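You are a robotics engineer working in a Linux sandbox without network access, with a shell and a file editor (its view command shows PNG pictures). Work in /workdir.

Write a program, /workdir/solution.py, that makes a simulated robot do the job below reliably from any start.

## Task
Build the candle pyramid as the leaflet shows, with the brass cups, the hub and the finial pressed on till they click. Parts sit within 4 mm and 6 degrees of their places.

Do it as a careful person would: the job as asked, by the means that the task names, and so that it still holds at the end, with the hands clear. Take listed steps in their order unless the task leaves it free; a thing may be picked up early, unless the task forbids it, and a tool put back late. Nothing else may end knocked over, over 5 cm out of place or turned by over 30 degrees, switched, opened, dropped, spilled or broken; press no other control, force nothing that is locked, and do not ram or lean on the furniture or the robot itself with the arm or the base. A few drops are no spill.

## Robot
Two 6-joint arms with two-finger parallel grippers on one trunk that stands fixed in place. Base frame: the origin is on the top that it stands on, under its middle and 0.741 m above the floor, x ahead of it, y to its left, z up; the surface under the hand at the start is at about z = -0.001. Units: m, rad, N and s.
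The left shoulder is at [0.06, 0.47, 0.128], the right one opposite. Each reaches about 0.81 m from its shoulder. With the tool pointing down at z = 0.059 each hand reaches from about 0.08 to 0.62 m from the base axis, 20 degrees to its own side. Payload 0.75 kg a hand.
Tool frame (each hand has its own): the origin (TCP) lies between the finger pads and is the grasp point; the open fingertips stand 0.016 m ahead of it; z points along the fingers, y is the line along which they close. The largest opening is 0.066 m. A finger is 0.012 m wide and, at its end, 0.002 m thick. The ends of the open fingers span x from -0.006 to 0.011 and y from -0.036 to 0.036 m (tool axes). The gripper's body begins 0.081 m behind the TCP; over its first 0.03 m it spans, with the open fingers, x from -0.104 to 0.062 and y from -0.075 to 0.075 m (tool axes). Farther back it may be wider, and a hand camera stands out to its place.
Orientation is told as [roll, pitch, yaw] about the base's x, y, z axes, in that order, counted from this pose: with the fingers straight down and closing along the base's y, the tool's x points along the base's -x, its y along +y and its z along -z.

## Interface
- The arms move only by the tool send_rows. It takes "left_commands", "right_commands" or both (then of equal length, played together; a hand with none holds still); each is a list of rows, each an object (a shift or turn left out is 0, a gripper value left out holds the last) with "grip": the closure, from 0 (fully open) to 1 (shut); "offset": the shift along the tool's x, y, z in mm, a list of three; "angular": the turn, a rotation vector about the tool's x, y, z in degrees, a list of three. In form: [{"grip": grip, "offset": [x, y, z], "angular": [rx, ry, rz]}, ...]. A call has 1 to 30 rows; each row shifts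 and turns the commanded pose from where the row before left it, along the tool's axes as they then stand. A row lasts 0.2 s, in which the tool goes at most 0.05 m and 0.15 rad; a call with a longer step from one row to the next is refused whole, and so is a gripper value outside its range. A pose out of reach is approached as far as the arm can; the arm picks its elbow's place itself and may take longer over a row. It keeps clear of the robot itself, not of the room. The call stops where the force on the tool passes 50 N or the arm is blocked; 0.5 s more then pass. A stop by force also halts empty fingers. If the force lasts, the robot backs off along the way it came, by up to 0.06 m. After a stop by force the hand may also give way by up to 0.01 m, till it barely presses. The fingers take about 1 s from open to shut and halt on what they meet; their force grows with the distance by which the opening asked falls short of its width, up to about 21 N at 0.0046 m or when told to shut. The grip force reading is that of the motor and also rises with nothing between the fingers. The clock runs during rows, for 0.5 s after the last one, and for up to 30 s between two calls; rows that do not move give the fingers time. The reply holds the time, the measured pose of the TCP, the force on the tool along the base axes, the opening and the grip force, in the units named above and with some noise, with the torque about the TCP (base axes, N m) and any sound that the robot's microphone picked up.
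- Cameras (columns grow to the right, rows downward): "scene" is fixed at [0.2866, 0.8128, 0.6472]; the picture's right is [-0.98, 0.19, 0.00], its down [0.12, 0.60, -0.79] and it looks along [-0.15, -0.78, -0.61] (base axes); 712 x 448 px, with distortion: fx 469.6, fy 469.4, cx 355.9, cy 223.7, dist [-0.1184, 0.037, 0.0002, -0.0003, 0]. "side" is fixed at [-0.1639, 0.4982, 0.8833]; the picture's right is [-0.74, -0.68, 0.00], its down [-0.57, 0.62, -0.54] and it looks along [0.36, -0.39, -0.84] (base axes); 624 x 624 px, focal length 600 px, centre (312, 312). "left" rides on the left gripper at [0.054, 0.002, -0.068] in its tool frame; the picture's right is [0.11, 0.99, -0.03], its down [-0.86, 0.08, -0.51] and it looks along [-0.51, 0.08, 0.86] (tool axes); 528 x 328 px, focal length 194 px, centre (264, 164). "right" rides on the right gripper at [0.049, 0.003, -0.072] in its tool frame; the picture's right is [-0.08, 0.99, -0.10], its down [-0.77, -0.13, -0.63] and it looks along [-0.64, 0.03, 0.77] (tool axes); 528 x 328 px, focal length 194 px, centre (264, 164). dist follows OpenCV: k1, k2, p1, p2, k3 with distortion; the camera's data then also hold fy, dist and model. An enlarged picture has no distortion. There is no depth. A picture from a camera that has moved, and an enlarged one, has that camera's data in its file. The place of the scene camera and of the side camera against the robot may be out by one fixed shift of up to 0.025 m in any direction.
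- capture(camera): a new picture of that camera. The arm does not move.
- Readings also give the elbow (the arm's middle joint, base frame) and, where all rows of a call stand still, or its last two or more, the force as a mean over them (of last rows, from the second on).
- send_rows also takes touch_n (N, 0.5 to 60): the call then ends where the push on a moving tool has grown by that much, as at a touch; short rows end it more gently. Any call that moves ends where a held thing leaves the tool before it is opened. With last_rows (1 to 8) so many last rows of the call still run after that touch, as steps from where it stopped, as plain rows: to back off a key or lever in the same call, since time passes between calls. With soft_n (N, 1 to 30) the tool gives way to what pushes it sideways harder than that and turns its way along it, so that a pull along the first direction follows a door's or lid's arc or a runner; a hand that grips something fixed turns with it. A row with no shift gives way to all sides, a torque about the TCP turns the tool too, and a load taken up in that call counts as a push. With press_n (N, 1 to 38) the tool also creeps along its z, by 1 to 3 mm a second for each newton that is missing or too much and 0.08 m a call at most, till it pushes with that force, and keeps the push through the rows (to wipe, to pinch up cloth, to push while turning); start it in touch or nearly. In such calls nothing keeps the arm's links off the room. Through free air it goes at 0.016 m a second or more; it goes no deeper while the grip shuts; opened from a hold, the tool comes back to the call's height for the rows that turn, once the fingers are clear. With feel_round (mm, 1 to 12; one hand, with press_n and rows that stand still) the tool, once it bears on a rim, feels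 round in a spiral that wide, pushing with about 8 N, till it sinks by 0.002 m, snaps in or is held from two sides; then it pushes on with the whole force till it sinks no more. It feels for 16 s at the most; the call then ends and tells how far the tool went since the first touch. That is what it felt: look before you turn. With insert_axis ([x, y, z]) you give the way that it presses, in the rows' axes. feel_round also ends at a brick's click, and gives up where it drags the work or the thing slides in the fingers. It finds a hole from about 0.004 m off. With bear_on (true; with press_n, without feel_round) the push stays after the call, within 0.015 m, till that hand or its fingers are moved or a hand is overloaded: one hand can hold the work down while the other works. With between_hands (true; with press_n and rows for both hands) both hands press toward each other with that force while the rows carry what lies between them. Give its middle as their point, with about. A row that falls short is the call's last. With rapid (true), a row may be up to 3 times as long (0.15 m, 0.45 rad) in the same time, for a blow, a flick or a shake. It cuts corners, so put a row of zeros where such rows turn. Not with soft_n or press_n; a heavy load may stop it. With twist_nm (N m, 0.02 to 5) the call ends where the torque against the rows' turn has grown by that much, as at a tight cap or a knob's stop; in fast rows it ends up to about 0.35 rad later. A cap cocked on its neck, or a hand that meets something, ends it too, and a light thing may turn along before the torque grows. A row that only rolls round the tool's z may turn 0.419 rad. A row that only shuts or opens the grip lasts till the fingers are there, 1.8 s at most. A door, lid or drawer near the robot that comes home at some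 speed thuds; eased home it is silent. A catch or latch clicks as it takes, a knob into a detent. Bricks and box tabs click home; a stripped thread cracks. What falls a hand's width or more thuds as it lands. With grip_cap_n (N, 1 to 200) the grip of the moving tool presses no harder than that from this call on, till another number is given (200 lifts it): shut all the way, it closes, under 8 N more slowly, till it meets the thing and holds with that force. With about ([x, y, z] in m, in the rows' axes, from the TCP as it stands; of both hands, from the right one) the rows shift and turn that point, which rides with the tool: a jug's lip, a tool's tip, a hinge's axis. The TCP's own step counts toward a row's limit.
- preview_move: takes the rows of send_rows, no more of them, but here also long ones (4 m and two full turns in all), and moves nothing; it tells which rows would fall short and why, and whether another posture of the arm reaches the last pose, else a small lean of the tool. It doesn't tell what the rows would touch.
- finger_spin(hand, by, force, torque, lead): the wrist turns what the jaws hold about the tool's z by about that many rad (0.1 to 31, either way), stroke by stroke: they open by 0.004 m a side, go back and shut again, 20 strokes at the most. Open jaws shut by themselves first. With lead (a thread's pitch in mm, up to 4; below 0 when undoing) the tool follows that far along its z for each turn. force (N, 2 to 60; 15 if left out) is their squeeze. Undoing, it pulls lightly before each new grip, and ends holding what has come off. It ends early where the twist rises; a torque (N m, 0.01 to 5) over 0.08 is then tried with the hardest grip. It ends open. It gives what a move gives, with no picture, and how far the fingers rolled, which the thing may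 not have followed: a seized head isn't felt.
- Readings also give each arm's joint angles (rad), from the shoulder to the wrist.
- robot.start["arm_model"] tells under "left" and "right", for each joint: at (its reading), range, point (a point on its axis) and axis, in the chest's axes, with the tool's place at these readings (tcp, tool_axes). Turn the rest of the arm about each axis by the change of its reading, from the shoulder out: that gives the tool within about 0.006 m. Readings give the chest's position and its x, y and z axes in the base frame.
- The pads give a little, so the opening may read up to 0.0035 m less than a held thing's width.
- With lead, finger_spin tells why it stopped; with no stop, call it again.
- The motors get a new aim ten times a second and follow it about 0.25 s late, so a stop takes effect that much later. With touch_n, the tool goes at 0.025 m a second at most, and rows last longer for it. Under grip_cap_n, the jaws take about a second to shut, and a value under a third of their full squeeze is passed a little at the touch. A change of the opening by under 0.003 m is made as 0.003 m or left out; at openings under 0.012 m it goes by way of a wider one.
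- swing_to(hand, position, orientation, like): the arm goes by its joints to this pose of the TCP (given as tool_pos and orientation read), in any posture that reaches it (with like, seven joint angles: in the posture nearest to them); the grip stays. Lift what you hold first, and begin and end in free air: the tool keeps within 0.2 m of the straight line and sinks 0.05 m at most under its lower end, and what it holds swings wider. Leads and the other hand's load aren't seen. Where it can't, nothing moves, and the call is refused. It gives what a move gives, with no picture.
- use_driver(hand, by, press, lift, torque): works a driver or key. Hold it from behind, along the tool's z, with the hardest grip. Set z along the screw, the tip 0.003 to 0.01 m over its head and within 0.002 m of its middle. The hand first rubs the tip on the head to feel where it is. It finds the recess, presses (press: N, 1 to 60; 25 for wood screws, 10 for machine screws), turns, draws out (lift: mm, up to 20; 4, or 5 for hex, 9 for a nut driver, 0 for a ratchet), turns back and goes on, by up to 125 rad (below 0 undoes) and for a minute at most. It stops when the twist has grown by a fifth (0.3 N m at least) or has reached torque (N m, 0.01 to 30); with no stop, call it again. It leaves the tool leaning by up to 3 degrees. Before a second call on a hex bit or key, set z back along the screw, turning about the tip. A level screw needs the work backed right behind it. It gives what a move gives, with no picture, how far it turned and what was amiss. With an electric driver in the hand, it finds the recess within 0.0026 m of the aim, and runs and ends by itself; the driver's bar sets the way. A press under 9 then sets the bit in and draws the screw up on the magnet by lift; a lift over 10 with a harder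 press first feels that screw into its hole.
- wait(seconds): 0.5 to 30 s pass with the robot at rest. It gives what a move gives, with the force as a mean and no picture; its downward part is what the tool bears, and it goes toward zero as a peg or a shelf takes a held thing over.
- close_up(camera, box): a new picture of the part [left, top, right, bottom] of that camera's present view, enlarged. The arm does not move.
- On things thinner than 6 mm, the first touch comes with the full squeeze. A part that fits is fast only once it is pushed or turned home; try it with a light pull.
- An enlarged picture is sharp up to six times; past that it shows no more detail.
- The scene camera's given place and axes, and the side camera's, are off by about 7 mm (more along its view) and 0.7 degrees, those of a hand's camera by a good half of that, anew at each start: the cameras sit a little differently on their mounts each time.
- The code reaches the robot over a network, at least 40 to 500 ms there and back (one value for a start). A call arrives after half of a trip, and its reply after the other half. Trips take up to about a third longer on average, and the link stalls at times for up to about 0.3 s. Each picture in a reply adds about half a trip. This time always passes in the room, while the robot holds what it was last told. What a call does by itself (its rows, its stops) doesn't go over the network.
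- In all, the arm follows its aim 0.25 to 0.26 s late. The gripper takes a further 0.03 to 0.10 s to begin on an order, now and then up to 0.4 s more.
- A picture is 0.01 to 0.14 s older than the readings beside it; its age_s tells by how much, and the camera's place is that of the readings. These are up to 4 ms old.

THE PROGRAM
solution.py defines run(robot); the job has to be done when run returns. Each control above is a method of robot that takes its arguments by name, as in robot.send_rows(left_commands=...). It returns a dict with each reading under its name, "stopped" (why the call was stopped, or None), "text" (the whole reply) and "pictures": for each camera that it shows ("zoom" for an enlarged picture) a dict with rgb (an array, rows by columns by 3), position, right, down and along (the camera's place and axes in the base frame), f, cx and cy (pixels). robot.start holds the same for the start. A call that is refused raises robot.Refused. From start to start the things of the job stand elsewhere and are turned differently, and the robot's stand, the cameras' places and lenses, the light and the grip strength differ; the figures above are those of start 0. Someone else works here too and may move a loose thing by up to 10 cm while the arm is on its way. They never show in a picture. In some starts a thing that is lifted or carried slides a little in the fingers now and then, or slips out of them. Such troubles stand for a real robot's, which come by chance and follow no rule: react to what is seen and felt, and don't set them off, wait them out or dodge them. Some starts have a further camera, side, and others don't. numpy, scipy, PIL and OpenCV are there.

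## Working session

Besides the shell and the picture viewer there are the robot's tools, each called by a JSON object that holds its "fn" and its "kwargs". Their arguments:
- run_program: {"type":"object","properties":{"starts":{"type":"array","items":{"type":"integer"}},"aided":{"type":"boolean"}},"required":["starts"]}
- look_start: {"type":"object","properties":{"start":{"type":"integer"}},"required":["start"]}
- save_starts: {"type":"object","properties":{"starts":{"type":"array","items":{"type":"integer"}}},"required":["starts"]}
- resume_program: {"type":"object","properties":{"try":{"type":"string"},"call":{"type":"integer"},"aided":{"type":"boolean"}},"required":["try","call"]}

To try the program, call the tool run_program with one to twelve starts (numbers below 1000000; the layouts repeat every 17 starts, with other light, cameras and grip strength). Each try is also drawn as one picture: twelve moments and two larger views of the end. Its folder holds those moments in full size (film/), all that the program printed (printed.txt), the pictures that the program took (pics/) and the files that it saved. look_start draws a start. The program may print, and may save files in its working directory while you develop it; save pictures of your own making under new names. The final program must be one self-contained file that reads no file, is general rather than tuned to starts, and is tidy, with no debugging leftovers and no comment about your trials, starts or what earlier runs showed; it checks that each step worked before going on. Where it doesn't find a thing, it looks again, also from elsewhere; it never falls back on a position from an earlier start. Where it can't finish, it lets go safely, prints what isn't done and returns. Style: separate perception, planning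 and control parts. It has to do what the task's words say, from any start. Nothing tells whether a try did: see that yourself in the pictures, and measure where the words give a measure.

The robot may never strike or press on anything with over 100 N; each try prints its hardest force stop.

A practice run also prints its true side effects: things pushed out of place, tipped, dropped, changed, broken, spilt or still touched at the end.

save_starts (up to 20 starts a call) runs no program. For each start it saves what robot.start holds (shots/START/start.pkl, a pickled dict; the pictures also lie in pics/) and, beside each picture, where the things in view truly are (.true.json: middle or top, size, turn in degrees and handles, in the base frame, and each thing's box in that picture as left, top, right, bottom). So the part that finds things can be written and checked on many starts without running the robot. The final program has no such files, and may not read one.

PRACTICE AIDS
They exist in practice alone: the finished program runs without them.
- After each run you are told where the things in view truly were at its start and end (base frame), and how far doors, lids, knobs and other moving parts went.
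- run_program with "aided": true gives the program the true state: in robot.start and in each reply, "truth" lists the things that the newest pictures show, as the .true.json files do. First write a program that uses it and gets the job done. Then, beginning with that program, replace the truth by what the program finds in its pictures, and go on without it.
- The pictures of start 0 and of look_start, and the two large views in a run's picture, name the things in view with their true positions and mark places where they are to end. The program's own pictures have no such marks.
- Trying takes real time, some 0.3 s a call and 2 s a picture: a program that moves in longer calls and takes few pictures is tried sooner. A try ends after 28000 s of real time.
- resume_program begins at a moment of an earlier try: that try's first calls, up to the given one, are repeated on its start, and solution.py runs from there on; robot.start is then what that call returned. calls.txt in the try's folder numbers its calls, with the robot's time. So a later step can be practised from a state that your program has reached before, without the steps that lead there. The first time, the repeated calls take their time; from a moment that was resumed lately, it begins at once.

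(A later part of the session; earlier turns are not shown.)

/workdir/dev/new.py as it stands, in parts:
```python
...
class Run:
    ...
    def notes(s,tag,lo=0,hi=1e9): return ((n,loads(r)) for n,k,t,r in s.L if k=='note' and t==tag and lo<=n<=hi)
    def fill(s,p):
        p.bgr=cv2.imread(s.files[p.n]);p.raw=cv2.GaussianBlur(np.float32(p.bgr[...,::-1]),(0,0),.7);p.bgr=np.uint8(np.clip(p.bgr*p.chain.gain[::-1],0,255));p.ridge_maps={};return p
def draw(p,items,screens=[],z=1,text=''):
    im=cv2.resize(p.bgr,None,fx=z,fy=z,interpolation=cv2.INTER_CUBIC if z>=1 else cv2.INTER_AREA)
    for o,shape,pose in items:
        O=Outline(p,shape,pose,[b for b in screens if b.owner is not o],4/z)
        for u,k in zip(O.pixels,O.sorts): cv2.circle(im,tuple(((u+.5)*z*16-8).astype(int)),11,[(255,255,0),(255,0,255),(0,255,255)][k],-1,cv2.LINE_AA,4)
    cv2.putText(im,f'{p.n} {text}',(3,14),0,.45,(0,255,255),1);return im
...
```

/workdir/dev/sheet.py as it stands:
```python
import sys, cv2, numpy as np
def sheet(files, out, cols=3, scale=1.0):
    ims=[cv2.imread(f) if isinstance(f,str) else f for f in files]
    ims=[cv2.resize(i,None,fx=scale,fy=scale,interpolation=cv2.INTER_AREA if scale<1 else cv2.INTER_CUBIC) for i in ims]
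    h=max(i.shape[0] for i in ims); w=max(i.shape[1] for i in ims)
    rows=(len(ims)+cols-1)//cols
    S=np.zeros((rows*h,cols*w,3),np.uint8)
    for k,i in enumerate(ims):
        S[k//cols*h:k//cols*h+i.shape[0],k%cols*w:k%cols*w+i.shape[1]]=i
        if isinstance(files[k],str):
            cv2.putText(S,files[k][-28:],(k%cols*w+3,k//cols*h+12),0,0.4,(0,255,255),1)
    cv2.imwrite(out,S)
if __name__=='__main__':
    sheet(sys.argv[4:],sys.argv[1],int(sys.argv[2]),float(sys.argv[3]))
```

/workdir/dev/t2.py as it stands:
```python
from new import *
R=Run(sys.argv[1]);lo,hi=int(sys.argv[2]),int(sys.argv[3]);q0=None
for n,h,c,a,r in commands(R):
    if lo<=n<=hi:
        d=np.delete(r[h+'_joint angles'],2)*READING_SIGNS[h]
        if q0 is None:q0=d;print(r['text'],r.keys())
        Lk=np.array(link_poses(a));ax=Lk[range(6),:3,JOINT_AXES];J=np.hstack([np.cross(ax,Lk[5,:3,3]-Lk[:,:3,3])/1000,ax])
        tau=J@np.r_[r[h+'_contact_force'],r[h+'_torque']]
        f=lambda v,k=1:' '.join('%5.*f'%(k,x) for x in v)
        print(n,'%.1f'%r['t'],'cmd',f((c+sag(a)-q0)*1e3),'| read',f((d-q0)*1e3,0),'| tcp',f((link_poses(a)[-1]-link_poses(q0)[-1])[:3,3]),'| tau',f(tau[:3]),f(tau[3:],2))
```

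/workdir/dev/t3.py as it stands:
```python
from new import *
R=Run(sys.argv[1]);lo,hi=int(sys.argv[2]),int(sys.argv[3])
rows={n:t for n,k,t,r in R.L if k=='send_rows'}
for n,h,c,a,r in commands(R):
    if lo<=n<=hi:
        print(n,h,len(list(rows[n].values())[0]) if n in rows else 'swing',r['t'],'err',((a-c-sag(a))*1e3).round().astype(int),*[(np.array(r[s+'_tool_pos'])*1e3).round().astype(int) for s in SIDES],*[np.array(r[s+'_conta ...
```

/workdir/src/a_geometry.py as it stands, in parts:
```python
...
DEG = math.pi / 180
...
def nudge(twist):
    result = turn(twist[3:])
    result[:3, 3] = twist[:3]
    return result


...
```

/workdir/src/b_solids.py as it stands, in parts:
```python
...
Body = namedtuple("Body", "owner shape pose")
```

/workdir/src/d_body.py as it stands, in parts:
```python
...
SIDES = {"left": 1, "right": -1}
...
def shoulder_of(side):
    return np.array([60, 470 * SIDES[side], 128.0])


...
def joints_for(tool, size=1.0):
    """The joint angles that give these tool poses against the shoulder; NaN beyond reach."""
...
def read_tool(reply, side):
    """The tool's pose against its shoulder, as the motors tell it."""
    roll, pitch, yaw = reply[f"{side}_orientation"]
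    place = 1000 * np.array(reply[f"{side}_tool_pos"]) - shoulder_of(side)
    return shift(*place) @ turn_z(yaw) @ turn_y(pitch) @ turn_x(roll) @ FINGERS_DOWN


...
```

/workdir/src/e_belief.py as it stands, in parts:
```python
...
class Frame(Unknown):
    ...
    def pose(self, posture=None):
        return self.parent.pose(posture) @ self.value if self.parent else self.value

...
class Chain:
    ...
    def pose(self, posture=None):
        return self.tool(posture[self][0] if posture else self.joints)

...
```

```bash
cd /workdir/dev && cat > t5.py <<'E'
from new import *
R=Run(sys.argv[1]);want=[int(x) for x in sys.argv[2:]]
C={h:read_tool(R.L[0][3],h) for h in SIDES}
for n,k,t,r in R.L:
    if k=='swing_to':
        h=t['hand'];C[h]=read_tool({h+'_orientation':t['orientation'],h+'_tool_pos':t['position']},h)
    elif k=='send_rows':
        h=[x for x in t if 'commands' in x][0][:-9]
        for i,row in enumerate(t[h+'_commands']):
            C[h]=C[h]@nudge(np.r_[row['offset'],np.array(row['angular'])*DEG])
            if n in want and (i%3==0 or i==len(t[h+'_commands'])-1): print(n,i,joints_for(C[h]),(C[h][:3,3]+shoulder_of(h)).round())
        if n in want: print(' read',joints_for(read_tool(r,h)),r[h+'_joint angles']);print([l for l in r['text'].splitlines() if not l.startswith(('left','right','t:','chest'))])
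        if r['stopped']: C[h]=read_tool(r,h)
E
python t5.py 015_start24 466 498 499 516 517; python t3.py 015_start24 461 480 | cut -c1-100
```

```text
466 0 [ 0.48 -0.3   2.79 -0.96  1.23  0.79] [225. 382.  75.]
466 3 [ 0.41 -0.3   2.76 -0.9   1.22  0.74] [219. 379.  72.]
466 6 [ 0.22 -0.32  2.68 -0.71  1.2   0.58] [207. 378.  67.]
466 9 [ 0.02 -0.33  2.6  -0.52  1.18  0.42] [206. 381.  67.]
466 12 [-0.18 -0.35  2.52 -0.33  1.16  0.26] [217. 382.  73.]
466 15 [-0.38 -0.36  2.44 -0.13  1.14  0.09] [237. 375.  88.]
466 18 [-0.56 -0.35  2.37  0.05  1.1  -0.06] [257. 356. 102.]
466 21 [-0.56 -0.3   2.44  0.05  0.99 -0.05] [253. 359.  69.]
466 24 [-0.56 -0.28  2.46  0.05  0.95 -0.05] [253. 359.  62.]
466 25 [-0.56 -0.28  2.46  0.05  0.95 -0.05] [253. 359.  62.]
 read [-0.56 -0.28  2.45  0.05  0.96 -0.01] [0.553, -0.276, 0.0, 2.454, -0.044, 0.963, 0.012]
[]
498 0 [-0.56 -0.3   2.44  0.04  0.96 -0.01] [258. 353.  73.]
498 3 [-0.56 -0.35  2.39  0.04  1.06 -0.01] [258. 353.  96.]
498 6 [-0.62 -0.3   2.27  0.04  1.14  0.07] [268. 332. 116.]
498 9 [-0.69 -0.22  2.15  0.04  1.18  0.18] [281. 299. 128.]
498 12 [-0.76 -0.14  2.03  0.04  1.21  0.3 ] [290. 263. 138.]
498 15 [-0.83 -0.06  1.91  0.04  1.25  0.41] [294. 226. 147.]
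498 18 [-0.9   0.03  1.79  0.04  1.28  0.53] [294. 188. 153.]
498 21 [-0.97  0.11  1.67  0.04  1.32  0.64] [290. 150. 157.]
498 24 [-1.04  0.19  1.55  0.04  1.35  0.76] [280. 111. 159.]
498 27 [-1.11  0.28  1.43  0.04  1.39  0.87] [265.  74. 160.]
498 29 [-1.16  0.33  1.35  0.04  1.41  0.95] [253.  50. 159.]
 read [-1.18  0.33  1.39  0.04  1.41  0.96] [1.18, 0.325, 0.0, 1.391, -0.042, 1.408, -0.956]
[]
499 0 [-1.18  0.36  1.31  0.04  1.42  0.99] [246.  39. 158.]
499 3 [-1.25  0.44  1.19  0.04  1.46  1.1 ] [222.   5. 155.]
499 6 [-1.32  0.53  1.07  0.04  1.49  1.22] [194. -25. 150.]
499 9 [-1.39  0.61  0.95  0.04  1.53  1.33] [162. -52. 143.]
499 12 [-1.45  0.68  0.9   0.04  1.51  1.42] [134. -69. 121.]
499 15 [-1.44  0.7   1.01  0.04  1.39  1.42] [137. -69.  78.]
499 18 [-1.44  0.71  1.04  0.04  1.35  1.42] [136. -69.  64.]
499 19 [-1.44  0.71  1.04  0.04  1.34  1.42] [136. -69.  62.]
 read [-1.48  0.7   1.09  0.04  1.33  1.43] [1.478, 0.695, 0.0, 1.089, -0.04, 1.33, -1.426]
[]
516 0 [ 1.6  -0.44  1.83  0.14  1.4   1.92] [  25. -181.  295.]
516 3 [ 1.62 -0.41  1.78  0.1   1.42  1.72] [  25. -174.  303.]
516 6 [ 1.66 -0.37  1.7   0.04  1.46  1.43] [  25. -164.  314.]
516 9 [ 1.7  -0.32  1.62 -0.02  1.49  1.12] [  24. -153.  327.]
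516 12 [ 1.74 -0.28  1.53 -0.08  1.53  0.8 ] [  22. -142.  339.]
516 15 [ 1.77 -0.23  1.45 -0.15  1.57  0.49] [  20. -131.  352.]
516 18 [ 1.81 -0.18  1.36 -0.21  1.61  0.17] [  16. -121.  364.]
516 21 [ 1.85 -0.13  1.28 -0.27  1.65 -0.14] [  12. -111.  376.]
516 24 [ 1.89 -0.09  1.19 -0.34  1.68 -0.46] [   7. -102.  388.]
516 27 [ 1.93 -0.04  1.11 -0.4   1.72 -0.77] [  1. -94. 400.]
516 29 [ 1.96 -0.01  1.05 -0.44  1.75 -0.99] [ -4. -90. 407.]
 read [ 1.95  0.    1.06 -0.44  1.75 -0.98] [1.951, 0.002, 0.0, 1.065, -0.436, 1.752, -0.983]
[]
517 0 [ 1.97  0.01  1.02 -0.46  1.76 -1.09] [ -6. -88. 411.]
517 3 [ 2.01  0.06  0.94 -0.53  1.8  -1.41] [-14. -82. 421.]
517 6 [ 2.05  0.11  0.85 -0.59  1.84 -1.72] [-22. -78. 430.]
517 9 [ 2.09  0.15  0.77 -0.65  1.87 -2.04] [-31. -75. 439.]
517 12 [ 2.13  0.2   0.69 -0.72  1.91 -2.35] [-40. -74. 447.]
517 15 [ 2.16  0.25  0.6  -0.78  1.95 -2.67] [-50. -75. 453.]
517 18 [ 2.17  0.46  0.58 -0.8   1.96 -2.76] [-82. -29. 373.]
517 21 [ 2.17  0.56  0.69 -0.78  1.91 -2.69] [-99.  -5. 298.]
517 24 [ 2.17  0.51  0.89 -0.74  1.8  -2.57] [-100.   -5.  260.]
517 27 [ 2.17  0.51  0.95 -0.73  1.76 -2.54] [-101.   -5.  245.]
517 29 [ 2.17  0.51  0.96 -0.73  1.76 -2.53] [-101.   -5.  242.]
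 read [ 2.17  0.38  0.6  -0.79  1.96 -2.75] [2.166, 0.384, 0.0, 0.595, -0.789, 1.958, -2.754]
[]
461 left 30 967.5 err [ -7  11  -9  -3  -2 -10] [298 373  73] [283  17 180] [ 3  0 -1] [ 0 -2 -1]  [
462 left 7 969.5 err [ -1  -7 -10   0   7  -3] [271 397  57] [283  17 180] [ 1 -1  2] [ 1 -1  0]  []
464 left 23 975.0 err [-28  25 -33  23  17   4] [220 381  71] [283  17 180] [ 2  1 -1] [ 0 -1 -2]  [
466 left 26 982.0 err [  0  -3 -14  -1  10  41] [253 359  62] [283  17 180] [1 1 0] [ 0 -2  0]  []
467 left 3 983.6 err [  0  -4 -10  -1   5  40] [252 359  61] [283  17 180] [ 0 -1  1] [ 0 -2  0]  []
469 left 3 985.1 err [  0  -4 -10   2   0  42] [252 359  61] [283  17 180] [1 0 1] [ 0 -1  0]  []
470 left 3 986.3 err [  0  -4 -10  -4   3  48] [252 359  61] [283  17 180] [0 0 0] [ 0 -2  0]  []
471 left 3 987.6 err [-4 -4 -9  3  5 41] [252 360  61] [283  17 180] [1 1 0] [ 0 -1 -1]  []
472 left 3 988.8 err [-3 -4 -9  2  6 45] [252 359  61] [283  17 180] [ 1 -1  0] [-1 -1 -1]  []
473 left 3 990.1 err [ -3  -4 -10   2   8  47] [252 359  61] [283  17 180] [0 0 1] [ 0 -1 -1]  []
474 left 3 991.3 err [ -3  -3 -10   2   9  43] [252 359  61] [283  17 180] [1 1 1] [-1 -2 -1]  []
475 left 3 992.5 err [ -3  -2 -11   2   8  47] [253 359  61] [283  17 180] [0 0 1] [ 0 -1 -1]  []
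476 left 3 993.7 err [ -3  -3 -10   2   5  43] [251 360  61] [283  17 180] [0 0 1] [-1 -1  0]  []
477 left 3 995.0 err [ -3  -2 -10   0   7  44] [252 359  61] [283  17 180] [ 2 -1  0] [ 0 -2 -1]  []
478 left 3 996.2 err [ -3  -3 -10   0   1  45] [252 359  61] [283  17 180] [2 0 1] [-1  0 -1]  []
479 left 10 998.8 err [-4 -8 -8  0  6 27] [252 358  39] [283  17 180] [ 2 -1  1] [ 0 -2 -1]  []
480 left 3 1000.1 err [ -5 -10  -8  -6   7  50] [251 358  37] [283  17 180] [0 0 1] [-1 -1 -1]  []
```

```bash
cd /workdir && awk '/edge/ && $2>=256 && $2<=290' runs/015_start24/debug.txt | sed 's/  */ /g' | cut -c1-150; awk '/edge/ && $2>=337 && $2<=360' runs/015_start24/debug.txt | sed 's/  */ /g' | cut -c1-150; tail -1 runs/015_start24/debug.txt; ls -la --time-style=full-iso runs/015_start24 runs/015_start22 | head -20
```

```text
 edge 257 None [-1. -1.7 1.3] -> [-0.5 0.4 -0.9] [ 0.3 -0.1 -0.2] cmd [ 0 -12 0 -6 -7 0] did [ 0 -3 -2 -4 -2 -1] F [ 1 -2 -2]
 edge 258 None [-0.5 0.4 -0.9] -> [ 0.4 0.1 -1.5] [ 0.3 -0.3 -0.2] cmd [ 0 0 0 -1 5 0] did [ 0 -3 2 -3 0 1] F [ 1 -2 -1]
 edge 259 None [ 0.4 0.1 -1.5] -> [-0.8 1.3 -1.8] [ 0.6 0. -0.3] cmd [ 0 19 0 3 -6 0] did [-1 -1 1 4 -6 -3] F [-1 3 0]
 edge 260 None [-0.8 1.3 -1.8] -> [-0.3 -0.3 -1.6] [ 0.2 -0.2 -0.3] cmd [ 0 2 0 -1 4 0] did [ 1 4 -7 -1 11 2] F [0 4 0]
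 edge 261 None [-0.3 -0.3 -1.6] -> [-0.1 -1.4 -0.5] [-0.1 -0.2 -0.4] cmd [ 0 3 0 -1 4 0] did [ 0 1 1 1 2 -1] F [-1 3 -1]
 edge 262 None [-0.1 -1.4 -0.5] -> [-0.1 -1.4 -0.5] [-0.1 -0.2 -0.4] cmd [ 0 0 0 -1 -3 0] did [0 0 0 0 0 0] F [-1 3 -2]
 edge 263 None [-0.1 -1.4 -0.5] -> [ 0.2 0.9 -0.6] [ 0.3 -0.3 -0.3] cmd [ 0 0 0 -1 -3 0] did [ 0 0 0 -3 -7 0] F [-1 2 0]
 edge 264 None [ 0.2 0.9 -0.6] -> [ 0.3 0.2 -0.5] [ 0.2 -0.3 -0.3] cmd [0 0 0 3 4 0] did [0 0 0 1 2 0] F [-1 2 0]
 edge 265 None [ 0.3 0.2 -0.5] -> [ 0.3 0.1 -0.5] [ 0.2 -0.3 -0.3] cmd [0 0 0 1 0 0] did [0 0 1 0 0 0] F [-1 2 0]
 edge 266 None [ 0.3 0.1 -0.5] -> [ 0.3 0.1 -0.5] [ 0.2 -0.3 -0.3] cmd [0 0 0 1 0 0] did [0 0 0 0 0 0] F [ 0 2 -1]
 edge 268 None [ 0.1 -0.1 -1.3] -> [ 0.2 -0.5 -0.6] [-0. -0.2 -0.3] cmd [ 0 2 0 0 -4 0] did [ 0 1 0 1 1 -1] F [-3 4 -1]
 edge 269 None [ 0.2 -0.5 -0.6] -> [ 0.2 -0.5 -0.6] [-0. -0.2 -0.3] cmd [ 0 0 0 0 -1 0] did [0 0 0 0 0 0] F [ 0 2 -1]
 edge 270 None [ 0.2 -0.5 -0.6] -> [-1.9 0.6 -1.1] [ 0.2 0.1 -0.3] cmd [ 0 0 -1 0 -1 0] did [ 1 1 -2 4 -3 0] F [0 1 0]
 edge 271 None [-1.9 0.6 -1.1] -> [ 0.9 0.2 -0.4] [ 0.2 -0.3 -0.3] cmd [ 0 0 0 -5 8 0] did [ 0 -2 5 -7 -1 0] F [-1 1 0]
 edge 272 None [ 0.9 0.2 -0.4] -> [-1. 0.1 -0.6] [ 0.1 -0. -0.3] cmd [ 0 0 0 1 -9 0] did [ 0 1 -1 6 0 -1] F [-1 3 -1]
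 edge 273 None [-1. 0.1 -0.6] -> [-0.7 -1.1 -0.5] [-0.1 -0.1 -0.4] cmd [0 0 0 1 9 0] did [ 0 2 -3 0 6 0] F [-1 4 0]
 edge 274 None [-0.7 -1.1 -0.5] -> [ 0.5 -0.9 -0.3] [-0.1 -0.2 -0.3] cmd [ 0 0 1 -2 -5 0] did [-1 -1 2 -3 -1 0] F [-1 6 -2]
 edge 275 None [ 0.5 -0.9 -0.3] -> [-0.7 2.1 0. ] [ 0.4 -0.1 -0.3] cmd [ 0 0 0 0 -3 0] did [ 1 2 -2 -1 -9 1] F [1 0 0]
 edge 276 None [-0.7 2.1 0. ] -> [-0.9 1.7 0.5] [ 0.3 -0.1 -0.3] cmd [0 0 0 0 6 0] did [ 0 1 1 1 0 -1] F [ 1 -2 0]
 edge 277 None [-0.9 1.7 0.5] -> [-0.4 -0. 2.5] [-0. -0.2 -0.3] cmd [0 0 0 0 2 0] did [ 0 0 5 0 0 -1] F [ 1 -4 1]
 edge 278 0.0 [-0.4 -0. -2.5] -> [ 0.9 0.9 -2.6] [ 0.2 -0.3 -0.3] cmd [ 0 7 0 -1 -12 0] did [-1 -1 2 -3 -3 0] F [-1 1 0]
 edge 279 1.5 [ 0.9 0.9 -2.5] -> [ 1.1 0. -1.3] [-0.1 -0.5 -0.3] cmd [0 2 1 1 8 0] did [ 0 5 -5 0 6 0] F [0 3 0]
 edge 280 0.0 [ 1.1 0. -2.5] -> [ 0.3 -0.3 -1.4] [-0.3 -0.4 -0.3] cmd [ 0 1 -2 0 -6 0] did [ 1 3 -1 2 0 2] F [-1 6 0]
 edge 281 0.0 [ 0.3 -0.3 -2.5] -> [ 0.4 -0.4 -0.4] [-0.5 -0.4 -0.3] cmd [ 0 3 0 -1 0 0] did [-1 6 -4 1 3 -1] F [0 2 0]
 edge 282 0.0 [ 0.4 -0.4 -2.5] -> [ 0. 0.1 -1. ] [-0.5 -0.4 -0.3] cmd [ 0 6 0 1 2 11] did [ 0 3 0 0 -3 0] F [0 1 1]
 edge 283 0.0 [ 0. 0.1 -2.5] -> [0.2 0.2 0.7] [-0. -0.2 0.2] cmd [ 0 -43 44 0 -34 -3] did [ 0 -16 39 -1 -34 5] F [ 2 -6 1]
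 edge 284 0.0 [ 0.2 0.2 -2.5] -> [ 0.8 -0.2 0.4] [-0.1 -0.3 0.2] cmd [ 0 30 0 0 0 0] did [ 0 1 8 -1 -7 -1] F [-1 3 -1]
 edge 285 0.0 [ 0.8 -0.2 -2.5] -> [ 0.6 0.2 -2. ] [-0.1 -0.3 0.2] cmd [ 0 1 0 1 -9 0] did [ 0 2 -2 0 0 0] F [1 2 1]
 edge 286 1.5 [ 0.6 0.2 -2.5] -> [-0.4 0.9 -2.8] [ 0. -0.1 0.4] cmd [ 0 5 2 -1 2 0] did [ 0 -1 1 2 -4 1] F [-2 4 3]
 edge 287 3.0 [-0.4 0.9 -2.5] -> [-0.1 0.2 -2.4] [-0.1 -0.2 0.3] cmd [ 0 2 2 -1 8 0] did [ 0 1 -1 0 3 0] F [0 2 4]
 edge 338 None [-0.6 0.2 -3.7] -> [ 1.4 -3.1 2.2] [-0.7 -0.3 -0.2] cmd [ 0 7 0 -1 7 0] did [-1 6 10 1 -1 -1] F [-1 2 -1]
 edge 339 None [ 1.4 -3.1 2.2] -> [ 1. -2.2 0.9] [-0.5 -0.2 -0.2] cmd [ 0 -28 0 -1 -9 0] did [ 1 -3 0 -1 -2 1] F [ 2 -2 0]
 edge 340 None [ 1. -2.2 0.9] -> [-0.1 -0.2 -0.2] [-0.1 -0. -0.2] cmd [ 0 0 0 -1 -4 0] did [ 0 -1 -1 0 -5 0] F [ 3 -4 0]
 edge 342 None [-0.1 0.3 -1. ] -> [ 0.5 -0.3 -1.6] [ 0.3 -0. -0.2] cmd [0 0 0 4 6 5] did [ 0 -6 7 -1 -3 0] F [ 3 -5 0]
 edge 343 None [ 0.5 -0.3 -1.6] -> [-1.6 2.6 -1.3] [0.8 0.3 0.2] cmd [ 0 21 0 0 -12 0] did [ 1 1 0 0 -10 7] F [0 0 1]
 edge 344 None [-1.6 2.6 -1.3] -> [-1.1 0.4 -0.2] [0.3 0.1 0.2] cmd [0 2 0 0 9 0] did [ 0 3 -2 2 7 0] F [ 1 -1 1]
 edge 345 None [-1.1 0.4 -0.2] -> [ 0.6 -0.6 -0.1] [ 0. -0.1 0.2] cmd [ 0 0 0 -6 2 0] did [-1 0 1 -1 5 -1] F [ 0 1 -1]
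 edge 346 None [ 0.6 -0.6 -0.1] -> [-0.5 1.2 1.4] [0.4 0.1 0.2] cmd [ 0 0 0 6 -6 0] did [ 0 1 4 -1 -11 0] F [ 1 -1 0]
 edge 347 None [-0.5 1.2 1.4] -> [ 0.1 -0.1 -1.2] [0.3 0.1 0.2] cmd [ 0 -28 0 0 1 0] did [ 0 -4 -2 1 8 0] F [ 2 -3 0]
 edge 348 None [ 0.1 -0.1 -1.2] -> [-1. 0.5 -1.1] [0.4 0.2 0.2] cmd [ 0 27 0 0 1 0] did [ 0 0 0 2 -3 0] F [0 1 0]
 edge 349 None [-1. 0.5 -1.1] -> [-1.2 0.7 -0.8] [0.4 0.2 0.2] cmd [ 0 2 0 -6 -1 0] did [ 0 0 1 0 -2 0] F [-1 1 0]
 edge 350 None [-1.2 0.7 -0.8] -> [-0.4 1.2 -0.7] [0.5 0.1 0.2] cmd [ 0 0 0 -2 3 0] did [ 0 1 0 -3 0 1] F [0 0 0]
 edge 351 None [-0.4 1.2 -0.7] -> [ 0.1 -0.6 -0.9] [0.1 0. 0.2] cmd [0 0 0 5 3 0] did [-1 0 -1 3 6 -1] F [-1 1 0]
 edge 352 0.0 [ 0.1 -0.6 -2.5] -> [ 1. -1. 1.5] [-0.2 -0.3 0.3] cmd [ 0 5 0 -3 -4 0] did [ 0 9 -1 -2 0 2] F [-1 2 -1]
 edge 353 0.0 [ 1. -1. -2.5] -> [ 0.7 -1.1 2.2] [-0.5 -0.4 0.3] cmd [ 0 8 0 3 -2 0] did [ 0 9 1 0 -5 0] F [-1 2 0]
 edge 354 0.0 [ 0.7 -1.1 -2.5] -> [ 0.4 -0.9 0. ] [-0.6 -0.4 0.3] cmd [ 0 9 0 0 -4 0] did [ 0 4 1 1 -4 0] F [1 1 1]
 edge 355 0.0 [ 0.4 -0.9 -2.5] -> [ 0.9 -0.7 1.9] [-0.9 -0.7 -0. ] cmd [ 0 4 0 -3 -3 -11] did [ 0 10 -1 -2 -2 -5] F [-2 3 -1]
 edge 356 0.0 [ 0.9 -0.7 -2.5] -> [ 0.3 0. -2.7] [ 0.3 -0. 0.3] cmd [ 0 -43 47 3 -37 13] did [ 1 -25 40 0 -38 6] F [ 3 -5 1]
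 edge 357 1.5 [ 0.3 0. -2.5] -> [ 0.4 -0.1 -2.5] [ 0.2 -0.1 0.3] cmd [ 0 30 2 -1 -1 0] did [ 0 2 -3 1 3 0] F [-2 2 7]
 edge 358 3.0 [ 0.4 -0.1 -2.5] -> [ 0.1 0.5 -2.5] [ 0.3 -0. 0.3] cmd [0 4 2 1 2 0] did [ 0 0 0 -1 -2 0] F [0 3 9]
calls 570 cpu 59
runs/015_start22:
total 4420
drwxr-xr-x  4 agent agent    4096 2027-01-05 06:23:59.103171324 +0000 .
drwxr-xr-x 32 agent agent    4096 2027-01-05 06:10:43.923205295 +0000 ..
-rw-r--r--  1 agent agent    7668 1970-01-01 00:00:00.000000000 +0000 calls.txt
-rw-r--r--  1 agent agent   23200 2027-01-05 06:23:33.575172415 +0000 debug.txt
drwxr-xr-x  2 agent agent    4096 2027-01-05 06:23:59.075171325 +0000 film
-rw-r--r--  1 agent agent 1543752 1970-01-01 00:00:00.000000000 +0000 film.png
-rw-r--r--  1 agent agent 2820616 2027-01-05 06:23:33.571172415 +0000 log.pkl
drwxr-xr-x  2 agent agent    4096 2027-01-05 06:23:33.421346224 +0000 pics
-rw-r--r--  1 agent agent     554 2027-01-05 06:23:33.575172415 +0000 printed.txt
-rw-r--r--  1 agent agent   98170 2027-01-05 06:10:43.931908132 +0000 solution.py

runs/015_start24:
total 6432
drwxr-xr-x  4 agent agent    4096 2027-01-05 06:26:24.619165107 +0000 .
drwxr-xr-x 32 agent agent    4096 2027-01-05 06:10:43.923205295 +0000 ..
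-rw-r--r--  1 agent agent   12367 1970-01-01 00:00:00.000000000 +0000 calls.txt
-rw-r--r--  1 agent agent   46083 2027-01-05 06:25:53.703166428 +0000 debug.txt
drwxr-xr-x  2 agent agent    4096 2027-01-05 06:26:24.571165109 +0000 film
```

```bash
cd /workdir/dev && python t2.py 015_start24 262 282 | tail -20 | cut -c1-170; python t2.py 015_start24 337 351 | tail -14 | cut -c1-170
```

```text
262 656.6 cmd  -2.5  12.0   3.0  -4.6  -5.3  -2.7 | read     0     0     0     0     0     0 | tcp   0.0   0.0   0.5 | tau   0.3   0.8   1.1 -0.01  0.69  0.02
263 657.9 cmd  -2.6  12.1   2.9  -6.0  -8.3  -2.7 | read     0     0     0    -3    -7     0 | tcp  -0.2  -1.4   0.6 | tau  -0.1  -0.0   0.6 -0.04  0.54  0.00
264 659.1 cmd  -2.6  12.3   2.6  -3.1  -4.7  -2.7 | read     0     0     0    -3    -4     0 | tcp  -0.3  -1.0   0.5 | tau  -0.0  -0.0   0.4 -0.05  0.40  0.01
265 660.3 cmd  -2.6  12.0   3.0  -2.0  -4.6  -2.7 | read     0     0     0    -3    -4     0 | tcp  -0.3  -0.9   0.5 | tau  -0.3   0.2   0.4 -0.17  0.31  0.00
266 661.5 cmd  -2.6  12.0   3.0  -1.3  -4.6  -2.8 | read     0     0     0    -3    -4     0 | tcp  -0.3  -0.9   0.5 | tau   0.1   0.6   0.7 -0.06  0.31  0.01
268 663.1 cmd  -2.6  13.6   3.2  -1.3  -8.6  -2.7 | read     0     0     0    -3    -4     0 | tcp  -0.4  -0.8  -0.2 | tau  -0.6   0.5   1.2 -0.27  0.91  0.08
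269 664.3 cmd  -2.6  13.4   3.5  -1.0  -9.9  -2.7 | read     0     0     0    -3    -4     0 | tcp  -0.4  -0.8  -0.2 | tau   0.4   0.5   0.7  0.06  0.42  0.04
270 665.5 cmd  -2.6  13.8   3.0  -0.8 -10.7  -2.8 | read     0     0     0     2    -9     0 | tcp   1.0  -1.5   0.3 | tau   0.1  -0.2   0.2  0.07  0.29  0.05
271 666.8 cmd  -2.7  13.8   2.8  -6.1  -3.2  -2.9 | read     0     0     0    -7    -6     0 | tcp  -0.7  -1.1  -0.4 | tau  -0.1  -0.2   0.1 -0.00  0.23  0.02
272 668.0 cmd  -2.7  13.9   2.7  -4.6 -12.1  -2.9 | read     0     0     0     0    -7     0 | tcp   0.4  -1.1  -0.2 | tau   0.2   0.3   0.8  0.00  0.61  0.07
273 669.2 cmd  -2.8  14.0   2.6  -3.7  -3.6  -2.9 | read     0     0     0     0    -2    -2 | tcp   0.3  -0.5  -0.3 | tau   0.4   0.0   0.8  0.09  0.76  0.04
274 670.5 cmd  -2.8  13.7   3.2  -6.2  -8.6  -3.0 | read     0     0     0    -3    -2    -2 | tcp  -0.6  -0.6  -0.5 | tau   0.4   0.7   1.5  0.07  1.10  0.04
275 671.7 cmd  -2.7  13.6   3.4  -5.8 -11.2  -3.0 | read     0     2     0    -3   -11    -2 | tcp   0.3  -2.5  -0.8 | tau   0.3   0.0  -0.1  0.11 -0.05  0.04
276 672.9 cmd  -2.6  13.7   3.2  -6.1  -4.9  -2.9 | read     0     2     2    -1   -13    -2 | tcp   0.4  -2.3  -1.3 | tau  -0.2  -0.3  -0.7 -0.06 -0.54  0.03
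277 674.2 cmd  -2.7  13.7   3.2  -6.5  -2.5  -2.9 | read     0     2     7    -1   -13    -2 | tcp   0.2  -1.3  -3.3 | tau  -0.3  -0.7  -1.2 -0.03 -0.78  0.03
278 675.4 cmd  -2.7  21.0   3.0  -7.4 -14.8  -2.9 | read     0     2     7    -5   -14    -2 | tcp  -0.8  -1.8  -3.2 | tau  -0.2  -0.2   0.1 -0.03  0.22 -0.05
279 676.6 cmd  -2.7  23.0   4.5  -6.2  -7.3  -2.9 | read     0     4     7    -7   -13    -2 | tcp  -0.7  -1.6  -4.4 | tau   0.4  -0.3   0.3  0.17  0.48  0.02
280 677.9 cmd  -2.7  24.2   2.7  -6.6 -13.8  -2.9 | read     0     9     2    -3    -9    -2 | tcp   0.0  -1.6  -5.5 | tau   0.7  -0.2   0.9  0.21  1.03  0.02
281 679.1 cmd  -2.7  26.9   2.8  -7.6 -13.6  -2.9 | read     0    14     0    -3    -9    -2 | tcp  -0.1  -2.1  -7.6 | tau   0.2   0.2   0.6  0.12  0.56  0.08
282 680.3 cmd  -2.7  33.3   3.1  -6.3 -11.8   7.8 | read     0    18     0    -3   -13    -2 | tcp   0.3  -2.6  -9.1 | tau   0.2  -0.3   0.0  0.05  0.26 -0.02
337 774.7 cmd  -5.9  11.6  16.5  -0.3  -9.0   2.2 | read     0     0     0     0     0     0 | tcp  -0.3  -0.0  -0.2 | tau  -0.0  -0.2  -0.3  0.01 -0.07 -0.01
338 775.9 cmd  -5.8  19.1  16.5  -1.6  -1.8   2.3 | read     0     6    11     0     0     0 | tcp  -1.4   1.5  -6.2 | tau   0.1   0.3   0.7 -0.00  0.33 -0.06
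339 777.2 cmd  -5.9  -8.9  16.8  -2.2 -10.3   2.3 | read     0     4    11     0    -3     0 | tcp  -1.2   1.3  -4.8 | tau   0.2   0.3  -0.4  0.07 -0.46 -0.02
340 778.4 cmd  -5.8  -9.0  16.9  -3.1 -14.4   2.3 | read     0     2    11     0   -10     0 | tcp  -0.6   0.2  -3.7 | tau   0.5   0.1  -1.1  0.19 -0.92 -0.05
342 780.0 cmd  -5.9  -9.1  17.1   1.2  -8.2   7.5 | read     0    -3    16     0   -12     0 | tcp  -1.2   1.1  -3.1 | tau  -0.1   0.1  -1.3 -0.08 -1.10 -0.06
343 781.2 cmd  -5.8  11.9  17.2   1.6 -20.0   7.6 | read     0    -3    16     0   -22     7 | tcp   0.1  -0.7  -3.3 | tau   0.2  -0.4  -0.2  0.02  0.07 -0.03
344 782.4 cmd  -5.8  14.1  17.4   1.6 -11.3   7.5 | read     0     0    16     2   -17     7 | tcp   0.0   0.4  -4.5 | tau   0.4  -0.5  -0.6  0.14 -0.25 -0.01
345 783.7 cmd  -5.6  14.0  17.4  -4.2  -8.9   7.5 | read     0     0    16    -2   -12     7 | tcp  -1.2   0.9  -4.6 | tau   0.3   0.4   0.5  0.16  0.17 -0.02
346 784.9 cmd  -5.6  14.1  17.4   1.5 -15.2   7.7 | read     0     2    16    -2   -19     7 | tcp  -0.5  -0.2  -6.1 | tau   0.1  -0.0  -0.3  0.02 -0.22  0.00
347 786.1 cmd  -5.5 -13.6  17.2   1.9 -14.4   7.8 | read     0    -3    16     0   -12     7 | tcp  -1.0   0.9  -3.5 | tau   0.0  -0.0  -0.7  0.01 -0.58 -0.06
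348 787.4 cmd  -5.4  13.1  17.2   2.1 -13.6   8.0 | read     0    -3    16     2   -15     7 | tcp  -0.3   0.5  -3.5 | tau   0.3   0.0   0.3  0.13  0.25 -0.03
349 788.6 cmd  -5.4  15.1  17.3  -3.9 -14.8   8.1 | read     0    -3    16     2   -17     7 | tcp  -0.2   0.4  -3.8 | tau  -0.0  -0.2   0.2  0.03  0.27 -0.01
350 789.8 cmd  -5.3  15.1  17.3  -5.4 -11.9   8.1 | read     0    -1    16    -2   -17     7 | tcp  -0.6   0.1  -4.0 | tau  -0.0  -0.3  -0.1  0.00  0.02 -0.03
351 791.1 cmd  -5.2  15.1  17.4  -0.4  -8.9   8.2 | read     0    -1    16     0   -12     7 | tcp  -1.0   1.1  -3.8 | tau  -0.3  -0.0   0.3 -0.14  0.27 -0.06
```

```bash
cd /workdir/dev && cat > t6.py <<'E'
from new import *
R=Run(sys.argv[1]);want=[int(x) for x in sys.argv[2:]];ims={}
for n,(S,th,P,q) in R.notes('observed',min(want),max(want)+12):
    for p in P:
        if p.n in want:
            R.fill(p);B=[Body(t,t.kind.shape,t.pose(p.posture)) for t in S.things if not t.lost]
            ims[p.n]=draw(p,B,B,1,'%s %s'%(p.chain.side,p.pose()[:3,3].round()))
sheet([ims[k] for k in sorted(ims)],'/workdir/view/t6.png',3,1)
E
python t6.py 015_start24 242 247 502 547 549 553
```

```text
(no output)
```

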